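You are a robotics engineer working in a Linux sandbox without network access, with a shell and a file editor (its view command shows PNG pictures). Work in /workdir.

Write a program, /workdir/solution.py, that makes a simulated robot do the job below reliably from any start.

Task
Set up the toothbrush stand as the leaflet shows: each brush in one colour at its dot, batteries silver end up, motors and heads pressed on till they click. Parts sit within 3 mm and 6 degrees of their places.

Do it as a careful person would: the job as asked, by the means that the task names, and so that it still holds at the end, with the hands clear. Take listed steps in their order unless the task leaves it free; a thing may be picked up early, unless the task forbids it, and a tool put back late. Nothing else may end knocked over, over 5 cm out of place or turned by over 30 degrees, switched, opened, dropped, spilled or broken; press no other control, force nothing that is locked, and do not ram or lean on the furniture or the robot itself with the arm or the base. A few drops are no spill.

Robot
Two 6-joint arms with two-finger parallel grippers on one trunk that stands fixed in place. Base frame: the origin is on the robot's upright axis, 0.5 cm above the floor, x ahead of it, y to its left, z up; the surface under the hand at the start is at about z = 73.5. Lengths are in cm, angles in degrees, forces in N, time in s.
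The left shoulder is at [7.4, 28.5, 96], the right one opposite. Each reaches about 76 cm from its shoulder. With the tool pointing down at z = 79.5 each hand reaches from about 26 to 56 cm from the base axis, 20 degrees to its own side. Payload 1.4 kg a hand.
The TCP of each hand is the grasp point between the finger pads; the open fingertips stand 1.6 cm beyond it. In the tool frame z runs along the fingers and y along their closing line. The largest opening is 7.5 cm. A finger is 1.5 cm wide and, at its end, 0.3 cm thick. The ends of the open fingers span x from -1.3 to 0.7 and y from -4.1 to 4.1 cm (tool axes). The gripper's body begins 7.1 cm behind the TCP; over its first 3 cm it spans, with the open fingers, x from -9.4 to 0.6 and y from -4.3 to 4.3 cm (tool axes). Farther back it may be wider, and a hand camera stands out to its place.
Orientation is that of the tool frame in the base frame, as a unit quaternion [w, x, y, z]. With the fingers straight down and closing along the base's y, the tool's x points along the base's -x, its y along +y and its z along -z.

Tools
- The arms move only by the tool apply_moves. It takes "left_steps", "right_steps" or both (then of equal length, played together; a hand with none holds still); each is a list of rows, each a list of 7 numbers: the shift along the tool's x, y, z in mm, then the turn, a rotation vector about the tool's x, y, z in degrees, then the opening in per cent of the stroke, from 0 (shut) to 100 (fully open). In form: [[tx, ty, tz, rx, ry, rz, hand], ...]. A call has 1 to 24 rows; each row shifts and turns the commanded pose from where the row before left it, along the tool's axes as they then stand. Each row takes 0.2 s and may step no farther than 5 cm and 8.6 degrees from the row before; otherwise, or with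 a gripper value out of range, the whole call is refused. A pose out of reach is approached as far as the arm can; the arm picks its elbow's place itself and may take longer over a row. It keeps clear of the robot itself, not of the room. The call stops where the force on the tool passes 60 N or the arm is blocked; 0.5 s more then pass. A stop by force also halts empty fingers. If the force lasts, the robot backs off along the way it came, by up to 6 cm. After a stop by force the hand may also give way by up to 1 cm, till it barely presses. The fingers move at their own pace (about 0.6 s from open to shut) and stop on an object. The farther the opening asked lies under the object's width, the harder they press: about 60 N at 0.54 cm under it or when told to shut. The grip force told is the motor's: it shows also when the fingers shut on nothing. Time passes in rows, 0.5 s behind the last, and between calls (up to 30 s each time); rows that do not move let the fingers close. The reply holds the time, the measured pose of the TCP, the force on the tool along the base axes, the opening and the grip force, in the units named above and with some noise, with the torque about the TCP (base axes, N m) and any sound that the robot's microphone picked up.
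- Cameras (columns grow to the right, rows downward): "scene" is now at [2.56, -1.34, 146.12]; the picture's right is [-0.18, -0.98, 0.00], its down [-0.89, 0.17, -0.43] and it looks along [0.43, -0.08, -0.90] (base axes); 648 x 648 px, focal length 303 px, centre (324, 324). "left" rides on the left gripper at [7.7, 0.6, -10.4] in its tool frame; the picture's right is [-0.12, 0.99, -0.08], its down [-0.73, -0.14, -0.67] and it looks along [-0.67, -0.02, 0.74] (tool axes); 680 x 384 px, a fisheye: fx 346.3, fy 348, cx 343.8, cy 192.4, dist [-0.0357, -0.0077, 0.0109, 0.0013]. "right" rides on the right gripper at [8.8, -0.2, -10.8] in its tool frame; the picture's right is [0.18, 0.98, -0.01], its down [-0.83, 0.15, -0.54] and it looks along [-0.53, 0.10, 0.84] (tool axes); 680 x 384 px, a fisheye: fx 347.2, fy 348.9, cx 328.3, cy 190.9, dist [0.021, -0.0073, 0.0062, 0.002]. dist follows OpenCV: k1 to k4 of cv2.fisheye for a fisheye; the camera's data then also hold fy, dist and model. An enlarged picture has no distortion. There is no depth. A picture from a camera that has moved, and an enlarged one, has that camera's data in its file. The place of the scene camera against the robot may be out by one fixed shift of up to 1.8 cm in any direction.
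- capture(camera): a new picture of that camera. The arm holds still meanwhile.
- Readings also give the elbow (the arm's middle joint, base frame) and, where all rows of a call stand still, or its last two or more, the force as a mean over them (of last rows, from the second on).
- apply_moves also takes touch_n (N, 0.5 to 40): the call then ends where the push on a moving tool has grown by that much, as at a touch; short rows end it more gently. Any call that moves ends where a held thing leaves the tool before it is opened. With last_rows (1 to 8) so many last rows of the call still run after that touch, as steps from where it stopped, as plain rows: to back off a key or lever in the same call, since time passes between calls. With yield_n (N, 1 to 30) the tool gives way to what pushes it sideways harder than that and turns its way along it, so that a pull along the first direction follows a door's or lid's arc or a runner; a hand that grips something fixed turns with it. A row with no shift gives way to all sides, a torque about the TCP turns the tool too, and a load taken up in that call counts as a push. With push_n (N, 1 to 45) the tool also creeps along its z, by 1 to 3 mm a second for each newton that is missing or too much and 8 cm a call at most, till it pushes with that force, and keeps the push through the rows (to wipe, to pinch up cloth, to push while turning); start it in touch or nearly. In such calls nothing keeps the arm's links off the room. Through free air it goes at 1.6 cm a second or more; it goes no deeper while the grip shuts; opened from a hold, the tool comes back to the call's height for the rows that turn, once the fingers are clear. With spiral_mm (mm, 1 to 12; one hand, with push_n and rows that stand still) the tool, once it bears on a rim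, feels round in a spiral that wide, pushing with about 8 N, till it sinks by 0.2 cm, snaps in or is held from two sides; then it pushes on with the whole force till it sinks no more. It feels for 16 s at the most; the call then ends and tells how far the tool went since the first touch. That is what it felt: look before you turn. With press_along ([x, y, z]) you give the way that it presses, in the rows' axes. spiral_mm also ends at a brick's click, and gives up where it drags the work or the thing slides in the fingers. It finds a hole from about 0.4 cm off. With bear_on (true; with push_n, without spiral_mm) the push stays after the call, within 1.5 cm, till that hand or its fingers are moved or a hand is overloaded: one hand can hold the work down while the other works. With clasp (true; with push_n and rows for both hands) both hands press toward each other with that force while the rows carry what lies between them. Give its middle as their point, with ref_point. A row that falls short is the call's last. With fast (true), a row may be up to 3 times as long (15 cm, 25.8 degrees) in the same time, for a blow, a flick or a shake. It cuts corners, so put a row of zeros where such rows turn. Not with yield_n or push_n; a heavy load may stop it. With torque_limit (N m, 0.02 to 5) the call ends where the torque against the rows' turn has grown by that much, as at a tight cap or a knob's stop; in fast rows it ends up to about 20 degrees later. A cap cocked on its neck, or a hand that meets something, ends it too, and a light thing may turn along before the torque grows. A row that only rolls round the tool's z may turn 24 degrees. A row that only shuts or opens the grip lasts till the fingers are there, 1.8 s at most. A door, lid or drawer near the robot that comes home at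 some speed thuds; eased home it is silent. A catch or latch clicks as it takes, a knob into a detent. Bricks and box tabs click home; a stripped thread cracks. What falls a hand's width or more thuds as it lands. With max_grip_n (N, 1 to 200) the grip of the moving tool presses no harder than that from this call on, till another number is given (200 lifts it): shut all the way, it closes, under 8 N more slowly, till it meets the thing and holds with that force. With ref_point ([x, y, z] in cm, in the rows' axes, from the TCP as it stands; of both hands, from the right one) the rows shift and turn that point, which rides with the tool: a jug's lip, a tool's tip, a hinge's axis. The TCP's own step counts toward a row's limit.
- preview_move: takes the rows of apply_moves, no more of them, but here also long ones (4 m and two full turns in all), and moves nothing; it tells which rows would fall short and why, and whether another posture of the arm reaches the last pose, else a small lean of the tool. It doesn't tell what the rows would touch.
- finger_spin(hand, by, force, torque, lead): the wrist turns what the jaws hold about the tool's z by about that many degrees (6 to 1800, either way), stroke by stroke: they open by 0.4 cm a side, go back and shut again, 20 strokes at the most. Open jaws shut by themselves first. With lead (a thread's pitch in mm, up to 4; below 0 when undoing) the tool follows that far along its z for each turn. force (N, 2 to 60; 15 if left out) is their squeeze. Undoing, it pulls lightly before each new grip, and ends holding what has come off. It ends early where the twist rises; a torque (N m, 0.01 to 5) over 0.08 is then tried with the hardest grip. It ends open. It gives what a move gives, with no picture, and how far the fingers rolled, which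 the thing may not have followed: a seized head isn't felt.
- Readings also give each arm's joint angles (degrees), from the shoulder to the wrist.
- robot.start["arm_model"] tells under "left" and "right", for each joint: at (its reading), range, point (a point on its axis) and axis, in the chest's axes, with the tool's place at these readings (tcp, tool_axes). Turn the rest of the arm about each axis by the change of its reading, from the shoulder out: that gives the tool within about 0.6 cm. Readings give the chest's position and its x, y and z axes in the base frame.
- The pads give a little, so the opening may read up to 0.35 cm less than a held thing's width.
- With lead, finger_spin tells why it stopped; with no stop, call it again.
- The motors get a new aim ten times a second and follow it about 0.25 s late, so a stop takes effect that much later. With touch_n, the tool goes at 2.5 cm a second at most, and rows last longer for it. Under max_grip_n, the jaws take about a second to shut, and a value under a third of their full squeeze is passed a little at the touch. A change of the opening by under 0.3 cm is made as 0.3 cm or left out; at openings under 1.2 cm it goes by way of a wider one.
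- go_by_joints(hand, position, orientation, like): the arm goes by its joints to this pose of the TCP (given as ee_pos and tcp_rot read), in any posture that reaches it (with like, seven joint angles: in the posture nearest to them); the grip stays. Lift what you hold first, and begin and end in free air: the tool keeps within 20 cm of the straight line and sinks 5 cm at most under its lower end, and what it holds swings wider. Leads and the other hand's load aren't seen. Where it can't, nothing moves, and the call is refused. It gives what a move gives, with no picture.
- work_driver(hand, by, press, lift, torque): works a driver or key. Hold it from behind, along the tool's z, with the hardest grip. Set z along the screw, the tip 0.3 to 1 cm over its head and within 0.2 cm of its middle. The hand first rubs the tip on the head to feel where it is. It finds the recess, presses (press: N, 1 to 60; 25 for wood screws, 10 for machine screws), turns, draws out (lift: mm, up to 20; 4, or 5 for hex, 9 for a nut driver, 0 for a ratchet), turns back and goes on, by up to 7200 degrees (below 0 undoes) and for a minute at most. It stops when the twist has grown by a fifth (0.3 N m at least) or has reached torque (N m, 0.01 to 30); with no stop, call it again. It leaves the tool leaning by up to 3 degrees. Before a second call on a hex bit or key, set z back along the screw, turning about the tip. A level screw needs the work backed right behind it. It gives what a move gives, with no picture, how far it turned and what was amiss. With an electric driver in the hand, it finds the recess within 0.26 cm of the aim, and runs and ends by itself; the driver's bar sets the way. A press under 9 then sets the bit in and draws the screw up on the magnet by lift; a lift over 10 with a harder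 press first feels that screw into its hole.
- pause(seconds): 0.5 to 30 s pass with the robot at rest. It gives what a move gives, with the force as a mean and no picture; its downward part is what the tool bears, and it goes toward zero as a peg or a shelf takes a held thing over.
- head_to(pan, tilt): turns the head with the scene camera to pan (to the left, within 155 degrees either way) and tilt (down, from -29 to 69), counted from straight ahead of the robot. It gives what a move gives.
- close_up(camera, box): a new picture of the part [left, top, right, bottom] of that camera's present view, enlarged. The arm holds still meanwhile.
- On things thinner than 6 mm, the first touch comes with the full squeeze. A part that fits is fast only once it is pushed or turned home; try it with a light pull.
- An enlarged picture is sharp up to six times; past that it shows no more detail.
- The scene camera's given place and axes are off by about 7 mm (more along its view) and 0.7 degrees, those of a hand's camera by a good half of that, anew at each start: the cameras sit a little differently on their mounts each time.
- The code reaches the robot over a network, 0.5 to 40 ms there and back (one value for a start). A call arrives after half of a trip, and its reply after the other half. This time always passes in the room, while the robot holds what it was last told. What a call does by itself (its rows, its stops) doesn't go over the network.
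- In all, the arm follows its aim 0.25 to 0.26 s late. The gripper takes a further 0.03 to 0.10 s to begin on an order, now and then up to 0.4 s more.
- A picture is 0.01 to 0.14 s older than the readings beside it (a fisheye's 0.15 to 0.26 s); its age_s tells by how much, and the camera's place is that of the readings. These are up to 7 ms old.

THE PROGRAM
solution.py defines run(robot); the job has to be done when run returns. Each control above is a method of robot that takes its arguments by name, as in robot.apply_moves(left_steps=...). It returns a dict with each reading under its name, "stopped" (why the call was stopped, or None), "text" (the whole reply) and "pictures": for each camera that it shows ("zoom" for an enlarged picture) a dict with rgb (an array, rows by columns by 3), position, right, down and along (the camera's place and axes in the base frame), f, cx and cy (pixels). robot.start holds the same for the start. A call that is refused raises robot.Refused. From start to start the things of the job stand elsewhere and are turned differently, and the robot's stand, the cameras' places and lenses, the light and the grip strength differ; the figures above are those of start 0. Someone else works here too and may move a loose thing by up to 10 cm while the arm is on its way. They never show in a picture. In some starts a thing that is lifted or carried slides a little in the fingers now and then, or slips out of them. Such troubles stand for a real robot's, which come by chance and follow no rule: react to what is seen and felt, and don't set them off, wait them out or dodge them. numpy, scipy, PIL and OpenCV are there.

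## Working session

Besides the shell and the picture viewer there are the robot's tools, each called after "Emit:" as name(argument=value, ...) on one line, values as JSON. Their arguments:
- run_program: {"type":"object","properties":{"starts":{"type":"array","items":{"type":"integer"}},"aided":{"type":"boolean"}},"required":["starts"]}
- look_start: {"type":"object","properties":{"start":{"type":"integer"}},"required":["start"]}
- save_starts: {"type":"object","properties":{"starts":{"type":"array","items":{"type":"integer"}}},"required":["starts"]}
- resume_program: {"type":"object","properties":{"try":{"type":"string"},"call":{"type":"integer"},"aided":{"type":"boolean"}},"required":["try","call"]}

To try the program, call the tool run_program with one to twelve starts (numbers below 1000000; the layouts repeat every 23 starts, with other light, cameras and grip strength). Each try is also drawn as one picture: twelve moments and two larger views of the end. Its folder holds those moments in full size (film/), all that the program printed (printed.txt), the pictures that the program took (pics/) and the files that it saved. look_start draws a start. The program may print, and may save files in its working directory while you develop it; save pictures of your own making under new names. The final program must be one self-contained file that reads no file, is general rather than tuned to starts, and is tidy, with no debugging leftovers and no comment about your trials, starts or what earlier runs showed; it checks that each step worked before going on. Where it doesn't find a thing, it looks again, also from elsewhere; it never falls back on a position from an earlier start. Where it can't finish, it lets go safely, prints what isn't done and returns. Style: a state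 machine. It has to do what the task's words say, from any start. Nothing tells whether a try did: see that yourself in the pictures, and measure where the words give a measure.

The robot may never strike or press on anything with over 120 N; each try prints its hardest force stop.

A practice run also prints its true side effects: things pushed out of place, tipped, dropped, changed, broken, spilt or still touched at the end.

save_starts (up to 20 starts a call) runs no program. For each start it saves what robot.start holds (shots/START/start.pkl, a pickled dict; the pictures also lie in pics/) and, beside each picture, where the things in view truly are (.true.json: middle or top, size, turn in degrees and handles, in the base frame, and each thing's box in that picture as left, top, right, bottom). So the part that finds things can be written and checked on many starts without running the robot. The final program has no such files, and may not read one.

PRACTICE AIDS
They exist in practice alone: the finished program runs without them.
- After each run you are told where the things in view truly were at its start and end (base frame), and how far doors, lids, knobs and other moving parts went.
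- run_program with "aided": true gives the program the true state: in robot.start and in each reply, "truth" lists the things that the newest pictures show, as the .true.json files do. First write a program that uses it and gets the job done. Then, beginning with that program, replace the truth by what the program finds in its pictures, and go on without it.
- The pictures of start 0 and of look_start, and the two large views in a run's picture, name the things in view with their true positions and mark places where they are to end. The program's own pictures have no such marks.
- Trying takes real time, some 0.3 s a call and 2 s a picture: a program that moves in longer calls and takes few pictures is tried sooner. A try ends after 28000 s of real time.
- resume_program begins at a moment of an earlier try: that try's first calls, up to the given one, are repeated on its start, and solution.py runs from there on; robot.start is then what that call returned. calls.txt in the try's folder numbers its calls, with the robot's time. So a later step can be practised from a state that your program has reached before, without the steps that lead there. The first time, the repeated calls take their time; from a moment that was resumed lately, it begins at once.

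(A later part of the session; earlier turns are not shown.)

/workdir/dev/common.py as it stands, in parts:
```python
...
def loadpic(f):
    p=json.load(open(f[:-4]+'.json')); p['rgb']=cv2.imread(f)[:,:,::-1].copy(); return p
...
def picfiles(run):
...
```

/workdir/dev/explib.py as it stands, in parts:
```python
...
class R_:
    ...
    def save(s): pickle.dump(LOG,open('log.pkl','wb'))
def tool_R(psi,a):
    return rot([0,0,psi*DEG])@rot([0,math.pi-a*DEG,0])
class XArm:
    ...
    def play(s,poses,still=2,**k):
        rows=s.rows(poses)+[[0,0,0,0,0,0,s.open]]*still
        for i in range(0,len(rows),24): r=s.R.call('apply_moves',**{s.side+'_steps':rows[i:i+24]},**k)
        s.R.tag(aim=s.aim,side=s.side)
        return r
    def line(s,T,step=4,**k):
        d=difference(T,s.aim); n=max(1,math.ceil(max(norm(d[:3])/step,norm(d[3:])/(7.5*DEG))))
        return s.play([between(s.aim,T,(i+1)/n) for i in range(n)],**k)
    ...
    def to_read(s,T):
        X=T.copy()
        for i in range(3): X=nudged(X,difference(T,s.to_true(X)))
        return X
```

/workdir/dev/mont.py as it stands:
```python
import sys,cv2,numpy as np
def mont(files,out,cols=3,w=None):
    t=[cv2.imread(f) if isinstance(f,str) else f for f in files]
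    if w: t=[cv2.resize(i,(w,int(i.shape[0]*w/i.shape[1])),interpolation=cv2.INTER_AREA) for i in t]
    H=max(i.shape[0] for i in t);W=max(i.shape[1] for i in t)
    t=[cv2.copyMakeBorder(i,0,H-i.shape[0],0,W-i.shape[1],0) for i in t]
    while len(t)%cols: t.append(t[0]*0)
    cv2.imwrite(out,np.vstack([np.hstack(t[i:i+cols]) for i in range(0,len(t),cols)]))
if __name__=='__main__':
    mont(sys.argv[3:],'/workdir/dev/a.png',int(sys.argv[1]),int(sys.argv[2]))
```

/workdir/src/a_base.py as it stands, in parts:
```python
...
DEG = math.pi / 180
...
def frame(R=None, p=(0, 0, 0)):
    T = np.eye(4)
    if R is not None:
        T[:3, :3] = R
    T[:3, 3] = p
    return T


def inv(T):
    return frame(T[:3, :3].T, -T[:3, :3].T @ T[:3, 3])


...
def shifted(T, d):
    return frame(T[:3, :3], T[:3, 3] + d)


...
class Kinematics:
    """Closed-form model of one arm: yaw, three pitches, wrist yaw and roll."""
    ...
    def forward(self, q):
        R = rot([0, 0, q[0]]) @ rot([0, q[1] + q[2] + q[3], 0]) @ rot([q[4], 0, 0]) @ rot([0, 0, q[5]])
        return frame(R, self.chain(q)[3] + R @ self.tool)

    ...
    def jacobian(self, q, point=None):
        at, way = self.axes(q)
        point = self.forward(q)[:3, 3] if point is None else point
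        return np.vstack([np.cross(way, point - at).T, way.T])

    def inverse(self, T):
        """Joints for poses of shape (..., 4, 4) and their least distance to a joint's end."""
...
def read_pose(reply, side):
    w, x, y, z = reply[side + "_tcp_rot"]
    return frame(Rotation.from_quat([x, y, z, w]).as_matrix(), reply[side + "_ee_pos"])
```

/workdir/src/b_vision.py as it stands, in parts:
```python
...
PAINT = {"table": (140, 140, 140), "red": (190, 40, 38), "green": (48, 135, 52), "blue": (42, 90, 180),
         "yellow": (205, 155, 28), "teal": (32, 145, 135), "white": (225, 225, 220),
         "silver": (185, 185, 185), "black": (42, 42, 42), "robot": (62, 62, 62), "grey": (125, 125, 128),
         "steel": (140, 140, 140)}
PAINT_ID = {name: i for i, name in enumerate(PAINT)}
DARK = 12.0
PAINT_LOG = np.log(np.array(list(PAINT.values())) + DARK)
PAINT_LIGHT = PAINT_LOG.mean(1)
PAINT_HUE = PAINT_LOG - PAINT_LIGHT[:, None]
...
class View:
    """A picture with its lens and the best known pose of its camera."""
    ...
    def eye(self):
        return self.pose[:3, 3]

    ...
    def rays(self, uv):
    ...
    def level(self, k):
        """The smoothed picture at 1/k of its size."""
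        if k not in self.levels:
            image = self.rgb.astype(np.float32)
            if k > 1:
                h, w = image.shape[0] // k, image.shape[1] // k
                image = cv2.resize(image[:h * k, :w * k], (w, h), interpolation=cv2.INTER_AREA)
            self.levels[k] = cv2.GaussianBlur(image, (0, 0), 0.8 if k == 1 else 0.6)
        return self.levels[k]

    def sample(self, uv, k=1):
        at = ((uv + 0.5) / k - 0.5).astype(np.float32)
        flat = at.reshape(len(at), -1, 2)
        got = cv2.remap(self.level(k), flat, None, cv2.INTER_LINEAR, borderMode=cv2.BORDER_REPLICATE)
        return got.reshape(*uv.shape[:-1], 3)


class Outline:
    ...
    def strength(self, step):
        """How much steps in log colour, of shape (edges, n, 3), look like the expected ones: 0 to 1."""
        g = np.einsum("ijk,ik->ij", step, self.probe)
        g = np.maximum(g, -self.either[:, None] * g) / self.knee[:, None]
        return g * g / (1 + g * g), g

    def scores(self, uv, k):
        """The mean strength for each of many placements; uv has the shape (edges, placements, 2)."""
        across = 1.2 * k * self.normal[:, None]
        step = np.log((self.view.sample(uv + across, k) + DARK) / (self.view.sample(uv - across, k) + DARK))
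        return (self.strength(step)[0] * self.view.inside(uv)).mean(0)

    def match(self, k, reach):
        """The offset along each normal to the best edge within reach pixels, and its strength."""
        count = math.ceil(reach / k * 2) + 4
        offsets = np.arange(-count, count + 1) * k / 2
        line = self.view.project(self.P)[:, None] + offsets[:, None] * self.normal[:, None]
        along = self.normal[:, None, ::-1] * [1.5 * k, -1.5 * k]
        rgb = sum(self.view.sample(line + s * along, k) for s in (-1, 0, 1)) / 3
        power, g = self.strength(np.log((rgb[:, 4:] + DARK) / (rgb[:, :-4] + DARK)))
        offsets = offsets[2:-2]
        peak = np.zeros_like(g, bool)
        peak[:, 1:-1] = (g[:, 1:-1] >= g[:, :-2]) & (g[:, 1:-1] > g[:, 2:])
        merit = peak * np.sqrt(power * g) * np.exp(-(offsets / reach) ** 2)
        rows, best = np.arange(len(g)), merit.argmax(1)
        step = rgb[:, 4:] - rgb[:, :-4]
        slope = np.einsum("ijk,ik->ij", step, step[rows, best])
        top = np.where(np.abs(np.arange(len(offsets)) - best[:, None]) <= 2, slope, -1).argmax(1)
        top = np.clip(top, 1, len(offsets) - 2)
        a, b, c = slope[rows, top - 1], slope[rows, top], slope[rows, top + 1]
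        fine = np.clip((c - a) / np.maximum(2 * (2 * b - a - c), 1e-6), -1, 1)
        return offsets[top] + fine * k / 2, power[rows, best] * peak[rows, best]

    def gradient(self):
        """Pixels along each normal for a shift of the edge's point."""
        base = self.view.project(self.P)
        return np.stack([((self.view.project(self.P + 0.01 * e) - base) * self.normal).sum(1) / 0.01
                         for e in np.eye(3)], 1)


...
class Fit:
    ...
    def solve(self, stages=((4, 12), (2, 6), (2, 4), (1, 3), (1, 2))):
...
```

View /workdir/dev/a.png

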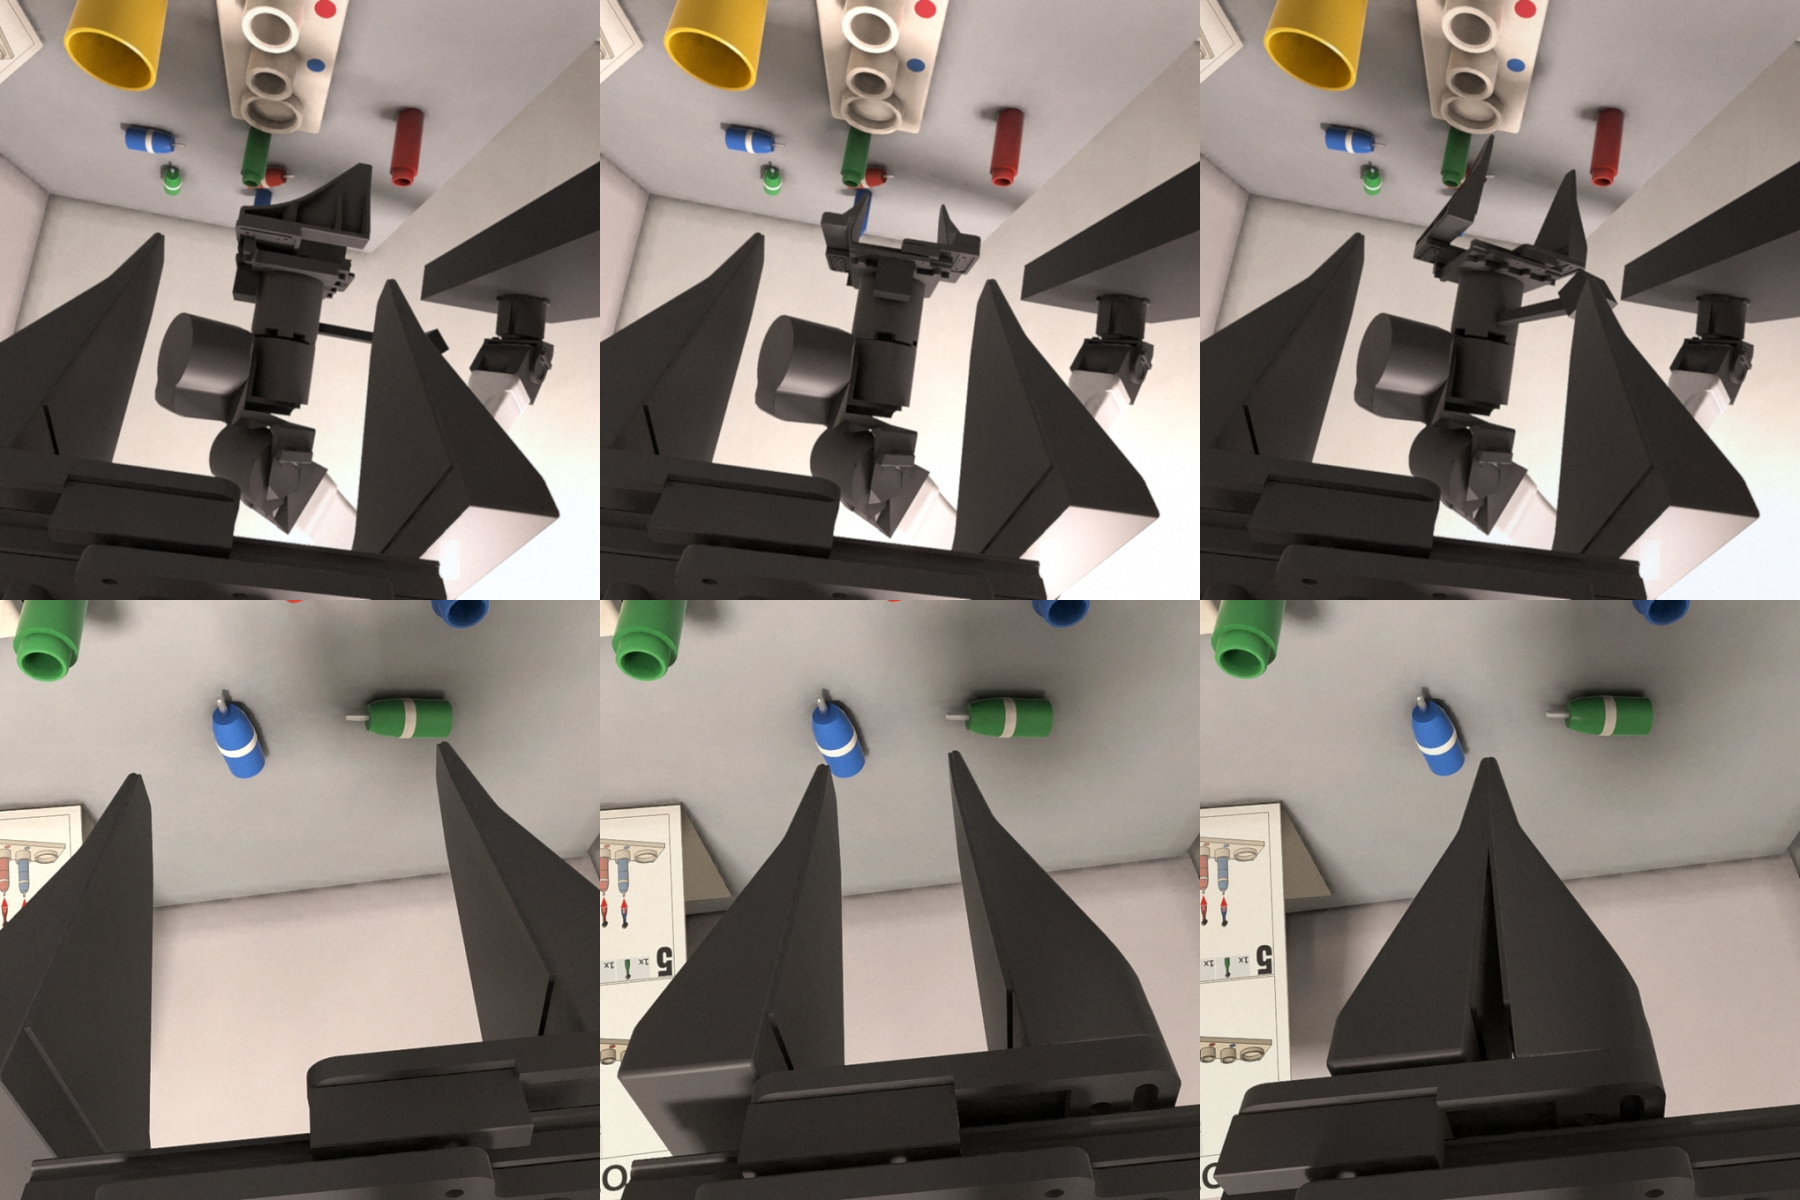

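```bash
cd /workdir; rm -f dev/a.png
python3 - <<E
exec(open('/workdir/dev/common.py').read())
mont([cv2.imread(f'runs/008_start6/pics/{n:03d}_zoom.png')[::-1,::-1] for n in (56,76,80,86,130,139,144,149,162,171,106,120)],'dev/a.png',4,480)
E
```

```text
(no output)
```

View /workdir/dev/a.png

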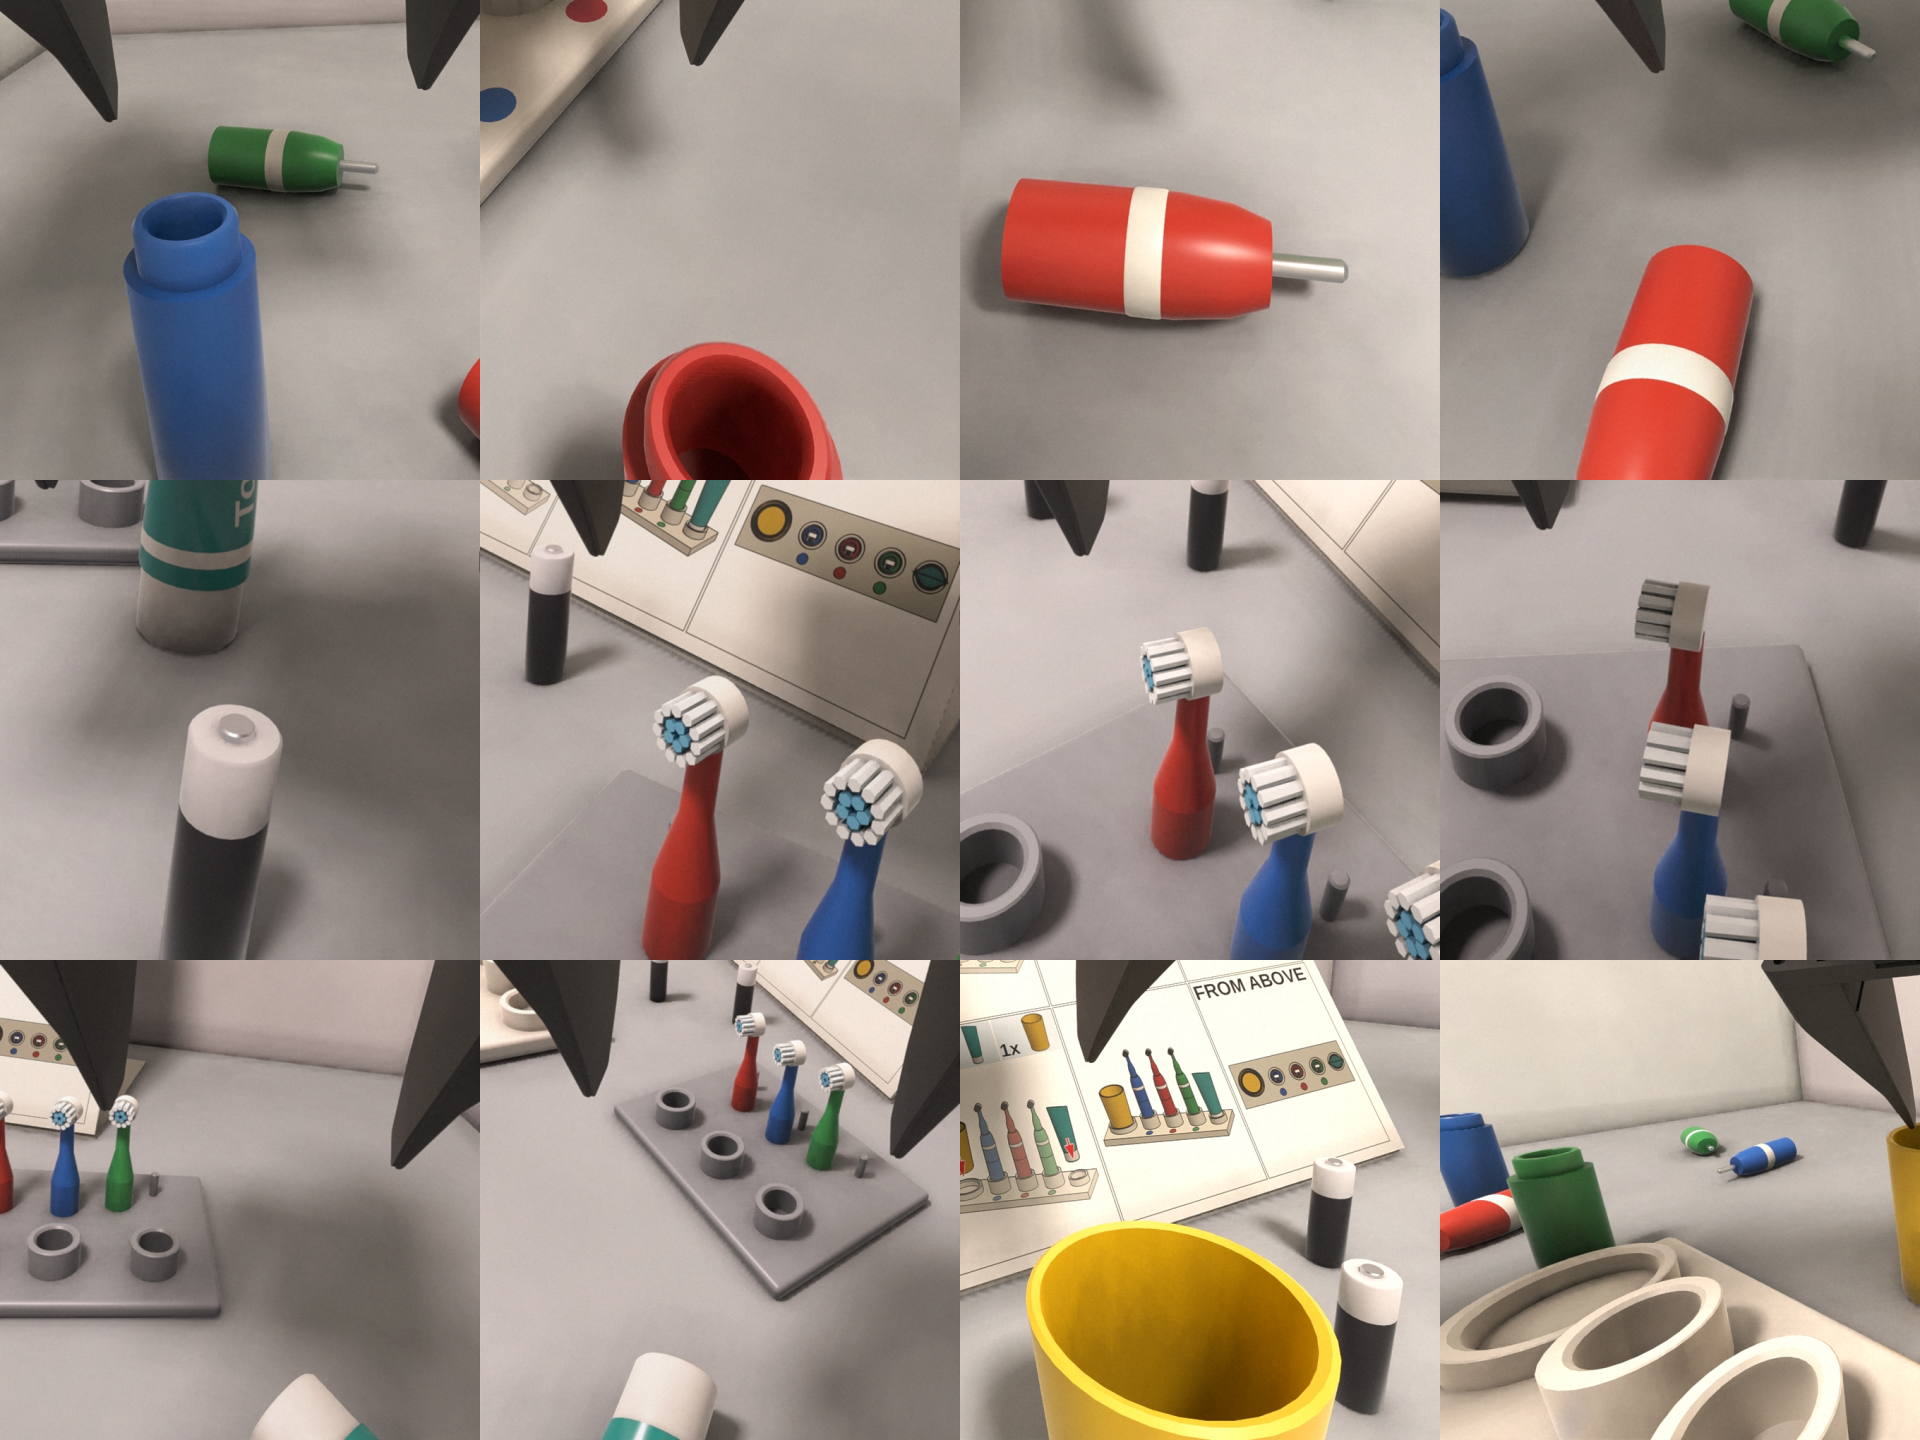

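```bash
cd /workdir; python3 - <<'E'
s=open('src/b_vision.py').read()
s=s.replace("""            image = self.rgb.astype(np.float32)
""","""            image = LINEAR[self.rgb]
""").replace('"""The smoothed picture at 1/k of its size."""','"""The smoothed picture in linear light at 1/k of its size."""')
s=s.replace("""DARK = 12.0
PAINT_LOG = np.log(np.array(list(PAINT.values())) + DARK)
""","""LINEAR = ((np.arange(256) / 255) ** 2.2).astype(np.float32)


def tone(light):
    \"\"\"Log colour, in which brightness and colour cast only add a constant.\"\"\"
    return np.log(light + 0.004) / 2.2


PAINT_LOG = tone(LINEAR[np.array(list(PAINT.values()))])
""")
s=s.replace("np.log((self.view.sample(uv + across, k) + DARK) / (self.view.sample(uv - across, k) + DARK))","tone(self.view.sample(uv + across, k)) - tone(self.view.sample(uv - across, k))")
s=s.replace("""        power, g = self.strength(np.log((rgb[:, 4:] + DARK) / (rgb[:, :-4] + DARK)))
""","""        tones = tone(rgb)
        power, g = self.strength(tones[:, 4:] - tones[:, :-4])
""")
open('src/b_vision.py','w').write(s)
E
python3 dev/t2.py | tail -1
cat > dev/t4.py <<'E'
exec(open('/workdir/dev/common.py').read())
L,pics=picfiles('/workdir/runs/008_start6')
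F=[e for e in pics if e['what']=='fingers']
V={}
for e in F[1:10:4]:
    v=View(loadpic(e['file'])); v.pose=inv(read_pose(e['last'],'left'))@v.pose; V[len(V)]=(v,e['last']['left_opening']); print(e['last']['left_opening'],v.eye)
def tri(obs,s=-1):
    A=np.zeros((3,3));b=np.zeros(3)
    for i,u,s in obs:
        v,o=V[i]; d=v.rays(np.array([u[0],u[1]-600])*680/600); e=v.eye.copy()
        d=d*[1,s,1]; e=e*[1,s,1]-[0,o/2,0]
        M=np.eye(3)-np.outer(d,d);A+=M;b+=M@e
    return np.linalg.solve(A,b)
print('tip',tri([(0,(136,773),-1),(1,(226,765),-1),(2,(286,758),-1),(0,(442,743),1),(1,(354,751),1)]))
print('back',tri([(0,(150,803),-1),(1,(235,797),-1),(0,(437,772),1),(1,(351,781),1)]))
print('kink',tri([(1,(190,832),-1),(2,(258,825),-1),(0,(492,802),1),(1,(391,815),1),(2,(321,822),1)]))
print('outer',tri([(1,(36,1030),-1),(2,(137,1022),-1),(1,(540,978),1),(2,(438,988),1)]))
print('outer2',tri([(1,(18,1075),-1),(2,(128,1068),-1),(1,(562,1032),1),(2,(450,1042),1)]))
print('inner',tri([(1,(155,1062),-1),(2,(272,1055),-1),(1,(425,1045),1),(2,(318,1052),1)]))
# lateral colour: radial scale of R and B against G
for f in ['008_start6/pics/004_zoom','008_start6/pics/024_zoom','008_start6/pics/106_zoom','008_start6/pics/139_zoom','007_start6/pics/003_left','007_start6/pics/001_zoom','003_start2/pics/003_zoom']:
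    im=np.log(cv2.GaussianBlur(cv2.imread(f'/workdir/runs/{f}.png')[:,:,::-1].astype(np.float32),(0,0),1.2)+10)
    H,W=im.shape[:2]; y,x=np.mgrid[:H,:W]; gy,gx=np.gradient(im[...,1]); r=gx*(x-W/2)+gy*(y-H/2)
    out=[]
    for c in(0,2):
        d=im[...,c]-im[...,1]; sat=cv2.dilate(np.abs(cv2.blur(d-np.median(d),(7,7))),np.ones((15,15)))<0.12; d=d-cv2.GaussianBlur(d,(0,0),4); rr=r-cv2.GaussianBlur(r,(0,0),4)
        out.append(-(d*rr)[sat].sum()/(rr*rr)[sat].sum()*100)
    print(f,np.round(out,3),'%')
E
python3 dev/t4.py; python3 -c "
import cv2,numpy as np
a=[cv2.resize(cv2.imread(f'/workdir/runs/008_start6/pics/{n}_zoom.png')[130:620,150:560][::-1,::-1],None,fx=1.6,fy=1.6,interpolation=cv2.INTER_CUBIC) for n in('044','046')]
cv2.imwrite('/workdir/dev/a.png',(255*(np.hstack(a)/255)**0.7).astype('uint8'))"
```

```text
60 med res 0.33 hp=1.577(0.008) hb=2.709(0.008) ht=2.977(0.008) si=1.452(0.002) so=2.010(0.001) bi=2.551(0.003) bo=3.131(0.003) ti=1.610(0.004) to=2.106(0.003) xb=-11.642(0.008) xt=12.283(0.007) dy=-3.348(0.004) dr=0.797(0.002) yb=0.188(0.005) yt=0.170(0.006) dx=0.008(0.003) x0=0.985(0.008) y0=0.161(0.004)
7.49 [  8.49   0.87 -10.56]
3.01 [  8.44   0.89 -10.58]
0.0 [  8.46   0.91 -10.56]
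tip [0.28 0.06 1.75]
back [-0.53 -0.08  1.59]
kink [ 0.1   0.66 -0.51]
outer [ 0.78  2.15 -5.36]
outer2 [ 0.77  2.14 -6.1 ]
inner [ 0.55  0.33 -5.96]
008_start6/pics/004_zoom [ 0. -0.] %
008_start6/pics/024_zoom [-0.  0.] %
008_start6/pics/106_zoom [-0.  0.] %
008_start6/pics/139_zoom [-0. -0.] %
007_start6/pics/003_left [ 0. -0.] %
007_start6/pics/001_zoom [ 0.   -0.01] %
003_start2/pics/003_zoom [ 0. -0.] %
```

View /workdir/dev/a.png

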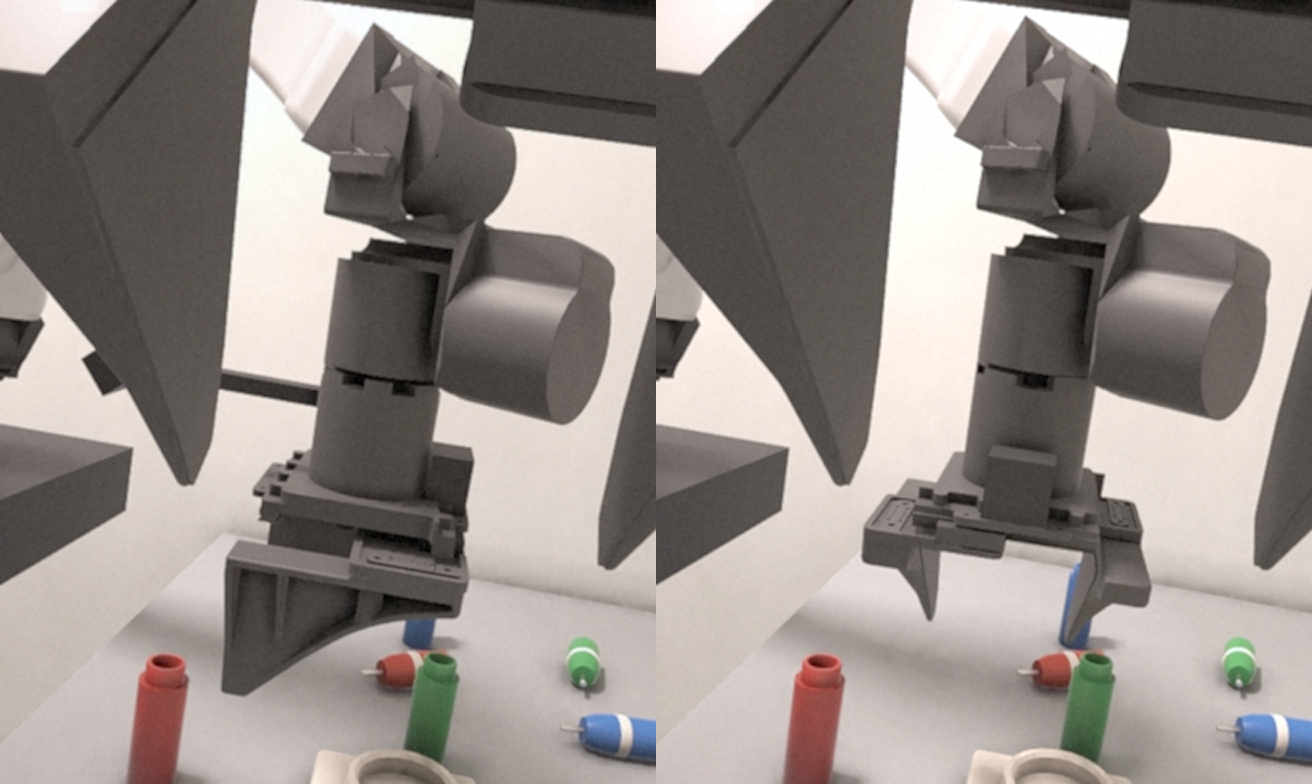

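```bash
cd /workdir
cat > dev/e4.py <<'E'
def run(robot):
    R=R_(robot); rng=np.random.default_rng(1)
    A=XArm(R,'left'); k=A.kin
    Q=lambda:k.inverse(A.pose)[0]
    sg=np.array([1,1,-1,1,1,1])*DEG*np.array([.7,1.2,1,.8,.8,.8])
    def dither(c,amps,tag):
        q0=Q(); A.play([k.forward(c+(-1)**i*a*sg) for i,a in enumerate(amps)]+[k.forward(c)],still=0); R.tag(what=tag,q0=q0,c=c,q=Q(),post=post)
    try:
      for post,T in enumerate((frame(tool_R(-20,10),[35,20,87]),frame(tool_R(-30,25),[50,2,87]))):
        A.line(T,still=4); c0=k.inverse(T)[0]
        for tag,amps in [('none',[0,0]),('c1',[1]*6),('c1.5',[1.5]*6),('c2',[2]*6),('c2.6',[2.6]*6),('d2.6-.6/22',np.linspace(2.6,.6,22)),('d2.4-.8/10',np.linspace(2.4,.8,10))]:
            for i in range(6): dither(c0+rng.uniform(-.7,.7,6)*DEG,amps,tag)
        for i in range(6):
            c=c0+rng.uniform(-.7,.7,6)*DEG; q0=Q()
            A.play([k.forward(c-a*sg) for a in(2,4,4,3,2,1,0)],still=2); R.tag(what='runup',q0=q0,c=c,q=Q(),post=post)
      A.open=0
      for post,(psi,a) in enumerate(((0,10),(0,35),(-75,25))):
        A.line(frame(tool_R(psi,a),[37,22,87]),still=0)
        A.line(A.to_read(frame(tool_R(psi,a),[37,22,76.5])),step=2,still=3)
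        for i in range(8):
            r=A.line(shifted(A.aim,[0,0,-.6]),still=4); R.tag(what='press',post=post,c=k.inverse(A.aim)[0],q=Q(),true=A.true)
            if r['left_mean force'][2]>22: break
        A.line(shifted(A.aim,[0,0,14]),step=2)
    finally: R.save()
E
cat src/a_base.py dev/explib.py dev/e4.py > solution.py
cat > dev/an4.py <<'E'
exec(open('/workdir/dev/common.py').read())
L=pickle.load(open(sorted(glob.glob('/workdir/runs/*'))[-1]+'/log.pkl','rb')); st=L[0]['r']
k=Kinematics(st['arm_model']['left'],np.array(st['chest position']))
G={}
for e in L:
    if e.get('what')=='press': print(e['post'],e['true'][:3,3],(e['c']-e['q'])/DEG,e['r']['left_mean force'],e['r']['left_wrist_torque'],k.jacobian(e['q'])[2]/100)
    elif 'what' in e: G.setdefault((e['post'],e['what']),[]).append(e)
for key,es in G.items():
    r=np.array([e['q']-e['c'] for e in es]); x=r@k.jacobian(es[0]['q'])[:3].T*10
    print(key,'mean',r.mean(0)/DEG,'sd',r.std(0,ddof=1)/DEG,'mm',x.std(0,ddof=1))
E
```

```text
(no output)
```

Emit:
run_program(starts=[6], aided=true)

```text
start 6: the program ran to its end; ended at 286 s after 127 calls; force stops 0; side effects: none; picture: runs/009_start6/film.png
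truly, at the start (base frame, cm): toothbrush stand middle [44.9, 0.6, 75.6], turned -89.0 degrees; blue brush handle middle [46.1, 38.4, 77.2], turned -179.0 degrees; battery middle [56.5, -9.5, 76.0], turned 152.0 degrees; red brush handle middle [31.0, 11.6, 77.2], turned 131.0 degrees; battery middle [33.7, -37.1, 76.0], turned 107.0 degrees; green brush handle middle [46.6, 18.9, 77.2], turned -134.0 degrees; battery middle [61.2, -15.6, 76.0], turned -111.0 degrees; yellow rinsing beaker middle [55.6, -0.2, 77.9], turned -4.0 degrees; teal toothpaste tube middle [45.0, -37.4, 79.4], turned -35.0 degrees; blue brush motor middle [60.2, 25.5, 74.8], turned -174.0 degrees; blue brush head middle [54.8, -29.5, 77.5], turned -99.0 degrees; red brush motor middle [45.0, 29.5, 74.8], turned -150.0 degrees; red brush head middle [54.5, -26.1, 77.5], turned -99.0 degrees; green brush motor middle [60.7, 37.0, 74.8], turned -102.0 degrees; green brush head middle [55.8, -32.2, 77.5], turned -95.0 degrees; spares holder middle [53.7, -29.8, 74.6], turned -84.0 degrees
truly, at the end (base frame, cm): toothbrush stand middle [44.9, 0.6, 75.6], turned -89.0 degrees; blue brush handle middle [46.1, 38.4, 77.2], turned -179.0 degrees; battery middle [56.5, -9.5, 76.0], turned 152.0 degrees; red brush handle middle [31.0, 11.6, 77.2], turned 131.0 degrees; battery middle [33.7, -37.1, 76.0], turned 107.0 degrees; green brush handle middle [46.6, 18.9, 77.2], turned -134.0 degrees; battery middle [61.2, -15.6, 76.0], turned -111.0 degrees; yellow rinsing beaker middle [62.4, 5.0, 77.9], turned -5.0 degrees; teal toothpaste tube middle [45.0, -37.4, 79.4], turned -35.0 degrees; blue brush motor middle [60.2, 25.5, 74.8], turned -174.0 degrees; blue brush head middle [54.8, -29.5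, 77.5], turned -99.0 degrees; red brush motor middle [45.0, 29.5, 74.8], turned -150.0 degrees; red brush head middle [54.5, -26.1, 77.5], turned -99.0 degrees; green brush motor middle [60.7, 37.0, 74.8], turned -102.0 degrees; green brush head middle [55.8, -32.2, 77.5], turned -95.0 degrees; spares holder middle [53.7, -29.8, 74.6], turned -84.0 degrees
```

```bash
cd /workdir; python3 dev/an4.py
```

```text
0 [37.63 21.53 76.72] [ 0.92  1.1   0.79 -0.59  1.05  0.83] [-0.23, -1.05, 2.56] [0.07, 0.03, 0.06] [-0.   -0.32 -0.18 -0.01  0.01 -0.  ]
0 [37.65 21.53 76.16] [ 0.91  1.1   0.91 -0.82  1.02  0.82] [0.27, -1.11, 1.99] [0.06, 0.07, 0.04] [-0.   -0.32 -0.18 -0.01  0.01 -0.  ]
0 [37.69 21.52 75.73] [ 0.9   1.27  1.16 -1.35  0.99  0.81] [-0.35, -0.91, 4.67] [0.08, 0.09, 0.07] [-0.   -0.32 -0.18 -0.    0.01 -0.  ]
0 [37.68 21.52 75.7 ] [ 0.9   2.27  1.24 -2.43  0.99  0.81] [-1.33, -0.77, 6.74] [0.14, 0.06, 0.07] [-0.   -0.32 -0.18 -0.    0.01 -0.  ]
0 [37.68 21.54 75.64] [ 0.87  3.24  1.29 -3.45  0.99  0.78] [-2.8, -0.59, 12.13] [0.09, 0.11, 0.03] [-0.   -0.32 -0.17 -0.    0.01 -0.  ]
0 [37.68 21.55 75.6 ] [ 0.8   4.26  1.29 -4.45  0.86  0.73] [-4.53, 0.03, 17.59] [0.12, 0.13, 0.11] [-0.   -0.32 -0.17 -0.    0.01 -0.  ]
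0 [37.68 21.51 75.56] [ 0.85  5.2   1.46 -5.67  0.85  0.78] [-5.86, 0.56, 22.61] [0.15, 0.11, 0.11] [-0.   -0.32 -0.17 -0.    0.01 -0.  ]
1 [37.41 21.49 76.68] [ 0.91  1.3   0.92 -1.7   0.85  0.98] [0.06, -1.17, 2.96] [0.01, 0.06, 0.08] [-0.   -0.32 -0.22 -0.1  -0.01 -0.  ]
1 [37.45 21.48 76.17] [ 0.92  1.48  0.89 -1.73  0.85  0.86] [-0.25, -1.06, 3.02] [0.08, 0.05, 0.06] [-0.   -0.32 -0.22 -0.1  -0.01 -0.  ]
1 [37.52 21.48 75.57] [ 0.91  1.43  0.84 -1.5   0.91  0.94] [0.0, -1.78, 3.06] [0.06, 0.07, 0.07] [-0.   -0.32 -0.21 -0.1  -0.01 -0.  ]
1 [37.49 21.47 75.37] [ 0.92  2.54  0.88 -2.75  0.85  0.86] [-3.9, -0.74, 10.04] [0.08, 0.14, 0.1] [-0.   -0.32 -0.21 -0.1  -0.01 -0.  ]
1 [37.5  21.5  75.31] [ 0.91  3.99  0.52 -3.47  0.9   0.69] [-8.48, -0.23, 19.51] [0.08, 0.18, 0.11] [-0.   -0.32 -0.21 -0.1  -0.01 -0.  ]
1 [37.51 21.5  75.26] [ 0.86  5.47  0.35 -4.65  0.79  0.66] [-13.21, 1.04, 28.93] [0.13, 0.19, 0.15] [-0.   -0.32 -0.21 -0.1  -0.01 -0.  ]
2 [37.52 22.02 76.99] [ 0.3   1.87  0.54 -1.15  1.09  0.86] [0.24, -0.37, 2.47] [0.09, 0.08, 0.05] [-0.   -0.31 -0.2  -0.03  0.04  0.  ]
2 [37.58 21.98 76.32] [ 0.33  1.67  0.62 -1.01  1.1   0.9 ] [0.5, -0.14, 2.21] [0.07, 0.07, 0.05] [-0.   -0.31 -0.19 -0.03  0.04  0.  ]
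2 [37.47 21.97 75.69] [ 0.37  1.71  0.45 -1.01  1.05  0.92] [0.35, 0.06, 2.51] [0.05, 0.07, 0.07] [-0.   -0.31 -0.19 -0.03  0.04  0.  ]
2 [37.54 21.96 75.5 ] [ 0.38  2.51  0.51 -1.71  1.11  0.95] [-0.86, 1.47, 8.39] [0.05, 0.06, 0.04] [-0.   -0.31 -0.19 -0.03  0.04  0.  ]
2 [37.54 21.96 75.45] [ 0.38  3.6   0.58 -2.87  1.11  0.95] [-3.87, 2.22, 14.45] [0.14, 0.08, 0.03] [-0.   -0.31 -0.19 -0.03  0.04  0.  ]
2 [37.5  21.97 75.39] [ 0.23  4.73  0.52 -3.97  0.82  0.93] [-5.95, 3.04, 21.34] [0.24, 0.13, -0.08] [-0.   -0.31 -0.19 -0.03  0.04  0.  ]
2 [37.51 21.95 75.34] [ 0.04  5.69  0.81 -5.5   0.37  0.82] [-9.6, 4.34, 27.84] [0.26, 0.01, -0.07] [-0.   -0.31 -0.19 -0.03  0.04 -0.  ]
(0, 'none') mean [ 0.15 -0.36  0.55  0.05  0.43  0.32] sd [0.23 0.45 0.31 0.32 0.26 0.39] mm [1.51 1.45 1.28]
(0, 'c1') mean [ 0.19 -0.18  0.45 -0.34  0.14  0.25] sd [0.19 0.42 0.11 0.27 0.3  0.12] mm [1.46 1.72 2.08]
(0, 'c1.5') mean [ 0.02  0.04  0.32 -0.05  0.1   0.13] sd [0.15 0.4  0.18 0.27 0.25 0.22] mm [2.03 0.83 2.03]
(0, 'c2') mean [ 0.05  0.05  0.49 -0.21  0.14  0.06] sd [0.1  0.26 0.15 0.17 0.14 0.19] mm [0.57 0.47 0.89]
(0, 'c2.6') mean [-0.11 -0.    0.34 -0.18  0.02 -0.16] sd [0.15 0.2  0.2  0.09 0.08 0.16] mm [0.64 1.   0.52]
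(0, 'd2.6-.6/22') mean [0.1  0.29 0.08 0.05 0.26 0.12] sd [0.13 0.11 0.24 0.23 0.09 0.11] mm [0.95 1.08 1.08]
(0, 'd2.4-.8/10') mean [ 0.09  0.41 -0.05  0.1   0.21  0.15] sd [0.13 0.34 0.19 0.18 0.15 0.28] mm [0.9  0.52 1.12]
(0, 'runup') mean [-0.58 -1.08  0.82 -0.48 -0.84 -0.79] sd [0.09 0.18 0.22 0.16 0.13 0.14] mm [0.78 0.18 0.42]
(1, 'none') mean [ 0.11 -0.94  0.36 -0.16  0.23  0.54] sd [0.26 0.49 0.36 0.55 0.43 0.34] mm [1.77 3.79 4.61]
(1, 'c1') mean [ 0.12 -0.61 -0.23  0.24  0.01  0.19] sd [0.17 0.31 0.3  0.4  0.28 0.34] mm [1.8  2.09 3.05]
(1, 'c1.5') mean [ 0.01 -0.24 -0.54  0.39  0.06  0.08] sd [0.24 0.35 0.15 0.28 0.33 0.33] mm [1.34 1.37 2.8 ]
(1, 'c2') mean [-0.01  0.04  0.54  0.08  0.01  0.06] sd [0.14 0.17 0.79 0.34 0.16 0.23] mm [2.3  1.79 2.89]
(1, 'c2.6') mean [-0.11 -0.03  0.62 -0.26 -0.15 -0.01] sd [0.12 0.2  0.82 0.33 0.15 0.15] mm [2.16 2.06 3.79]
(1, 'd2.6-.6/22') mean [ 0.01  0.4  -0.19  0.33  0.14  0.23] sd [0.11 0.32 0.13 0.13 0.15 0.23] mm [0.64 0.99 2.64]
(1, 'd2.4-.8/10') mean [ 0.03  0.35 -0.52  0.55  0.16  0.22] sd [0.1  0.36 0.64 0.33 0.17 0.23] mm [1.75 1.77 5.74]
(1, 'runup') mean [-0.46 -1.29  0.42 -0.48 -0.68 -0.55] sd [0.12 0.2  0.5  0.24 0.18 0.2 ] mm [0.77 1.21 0.89]
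```

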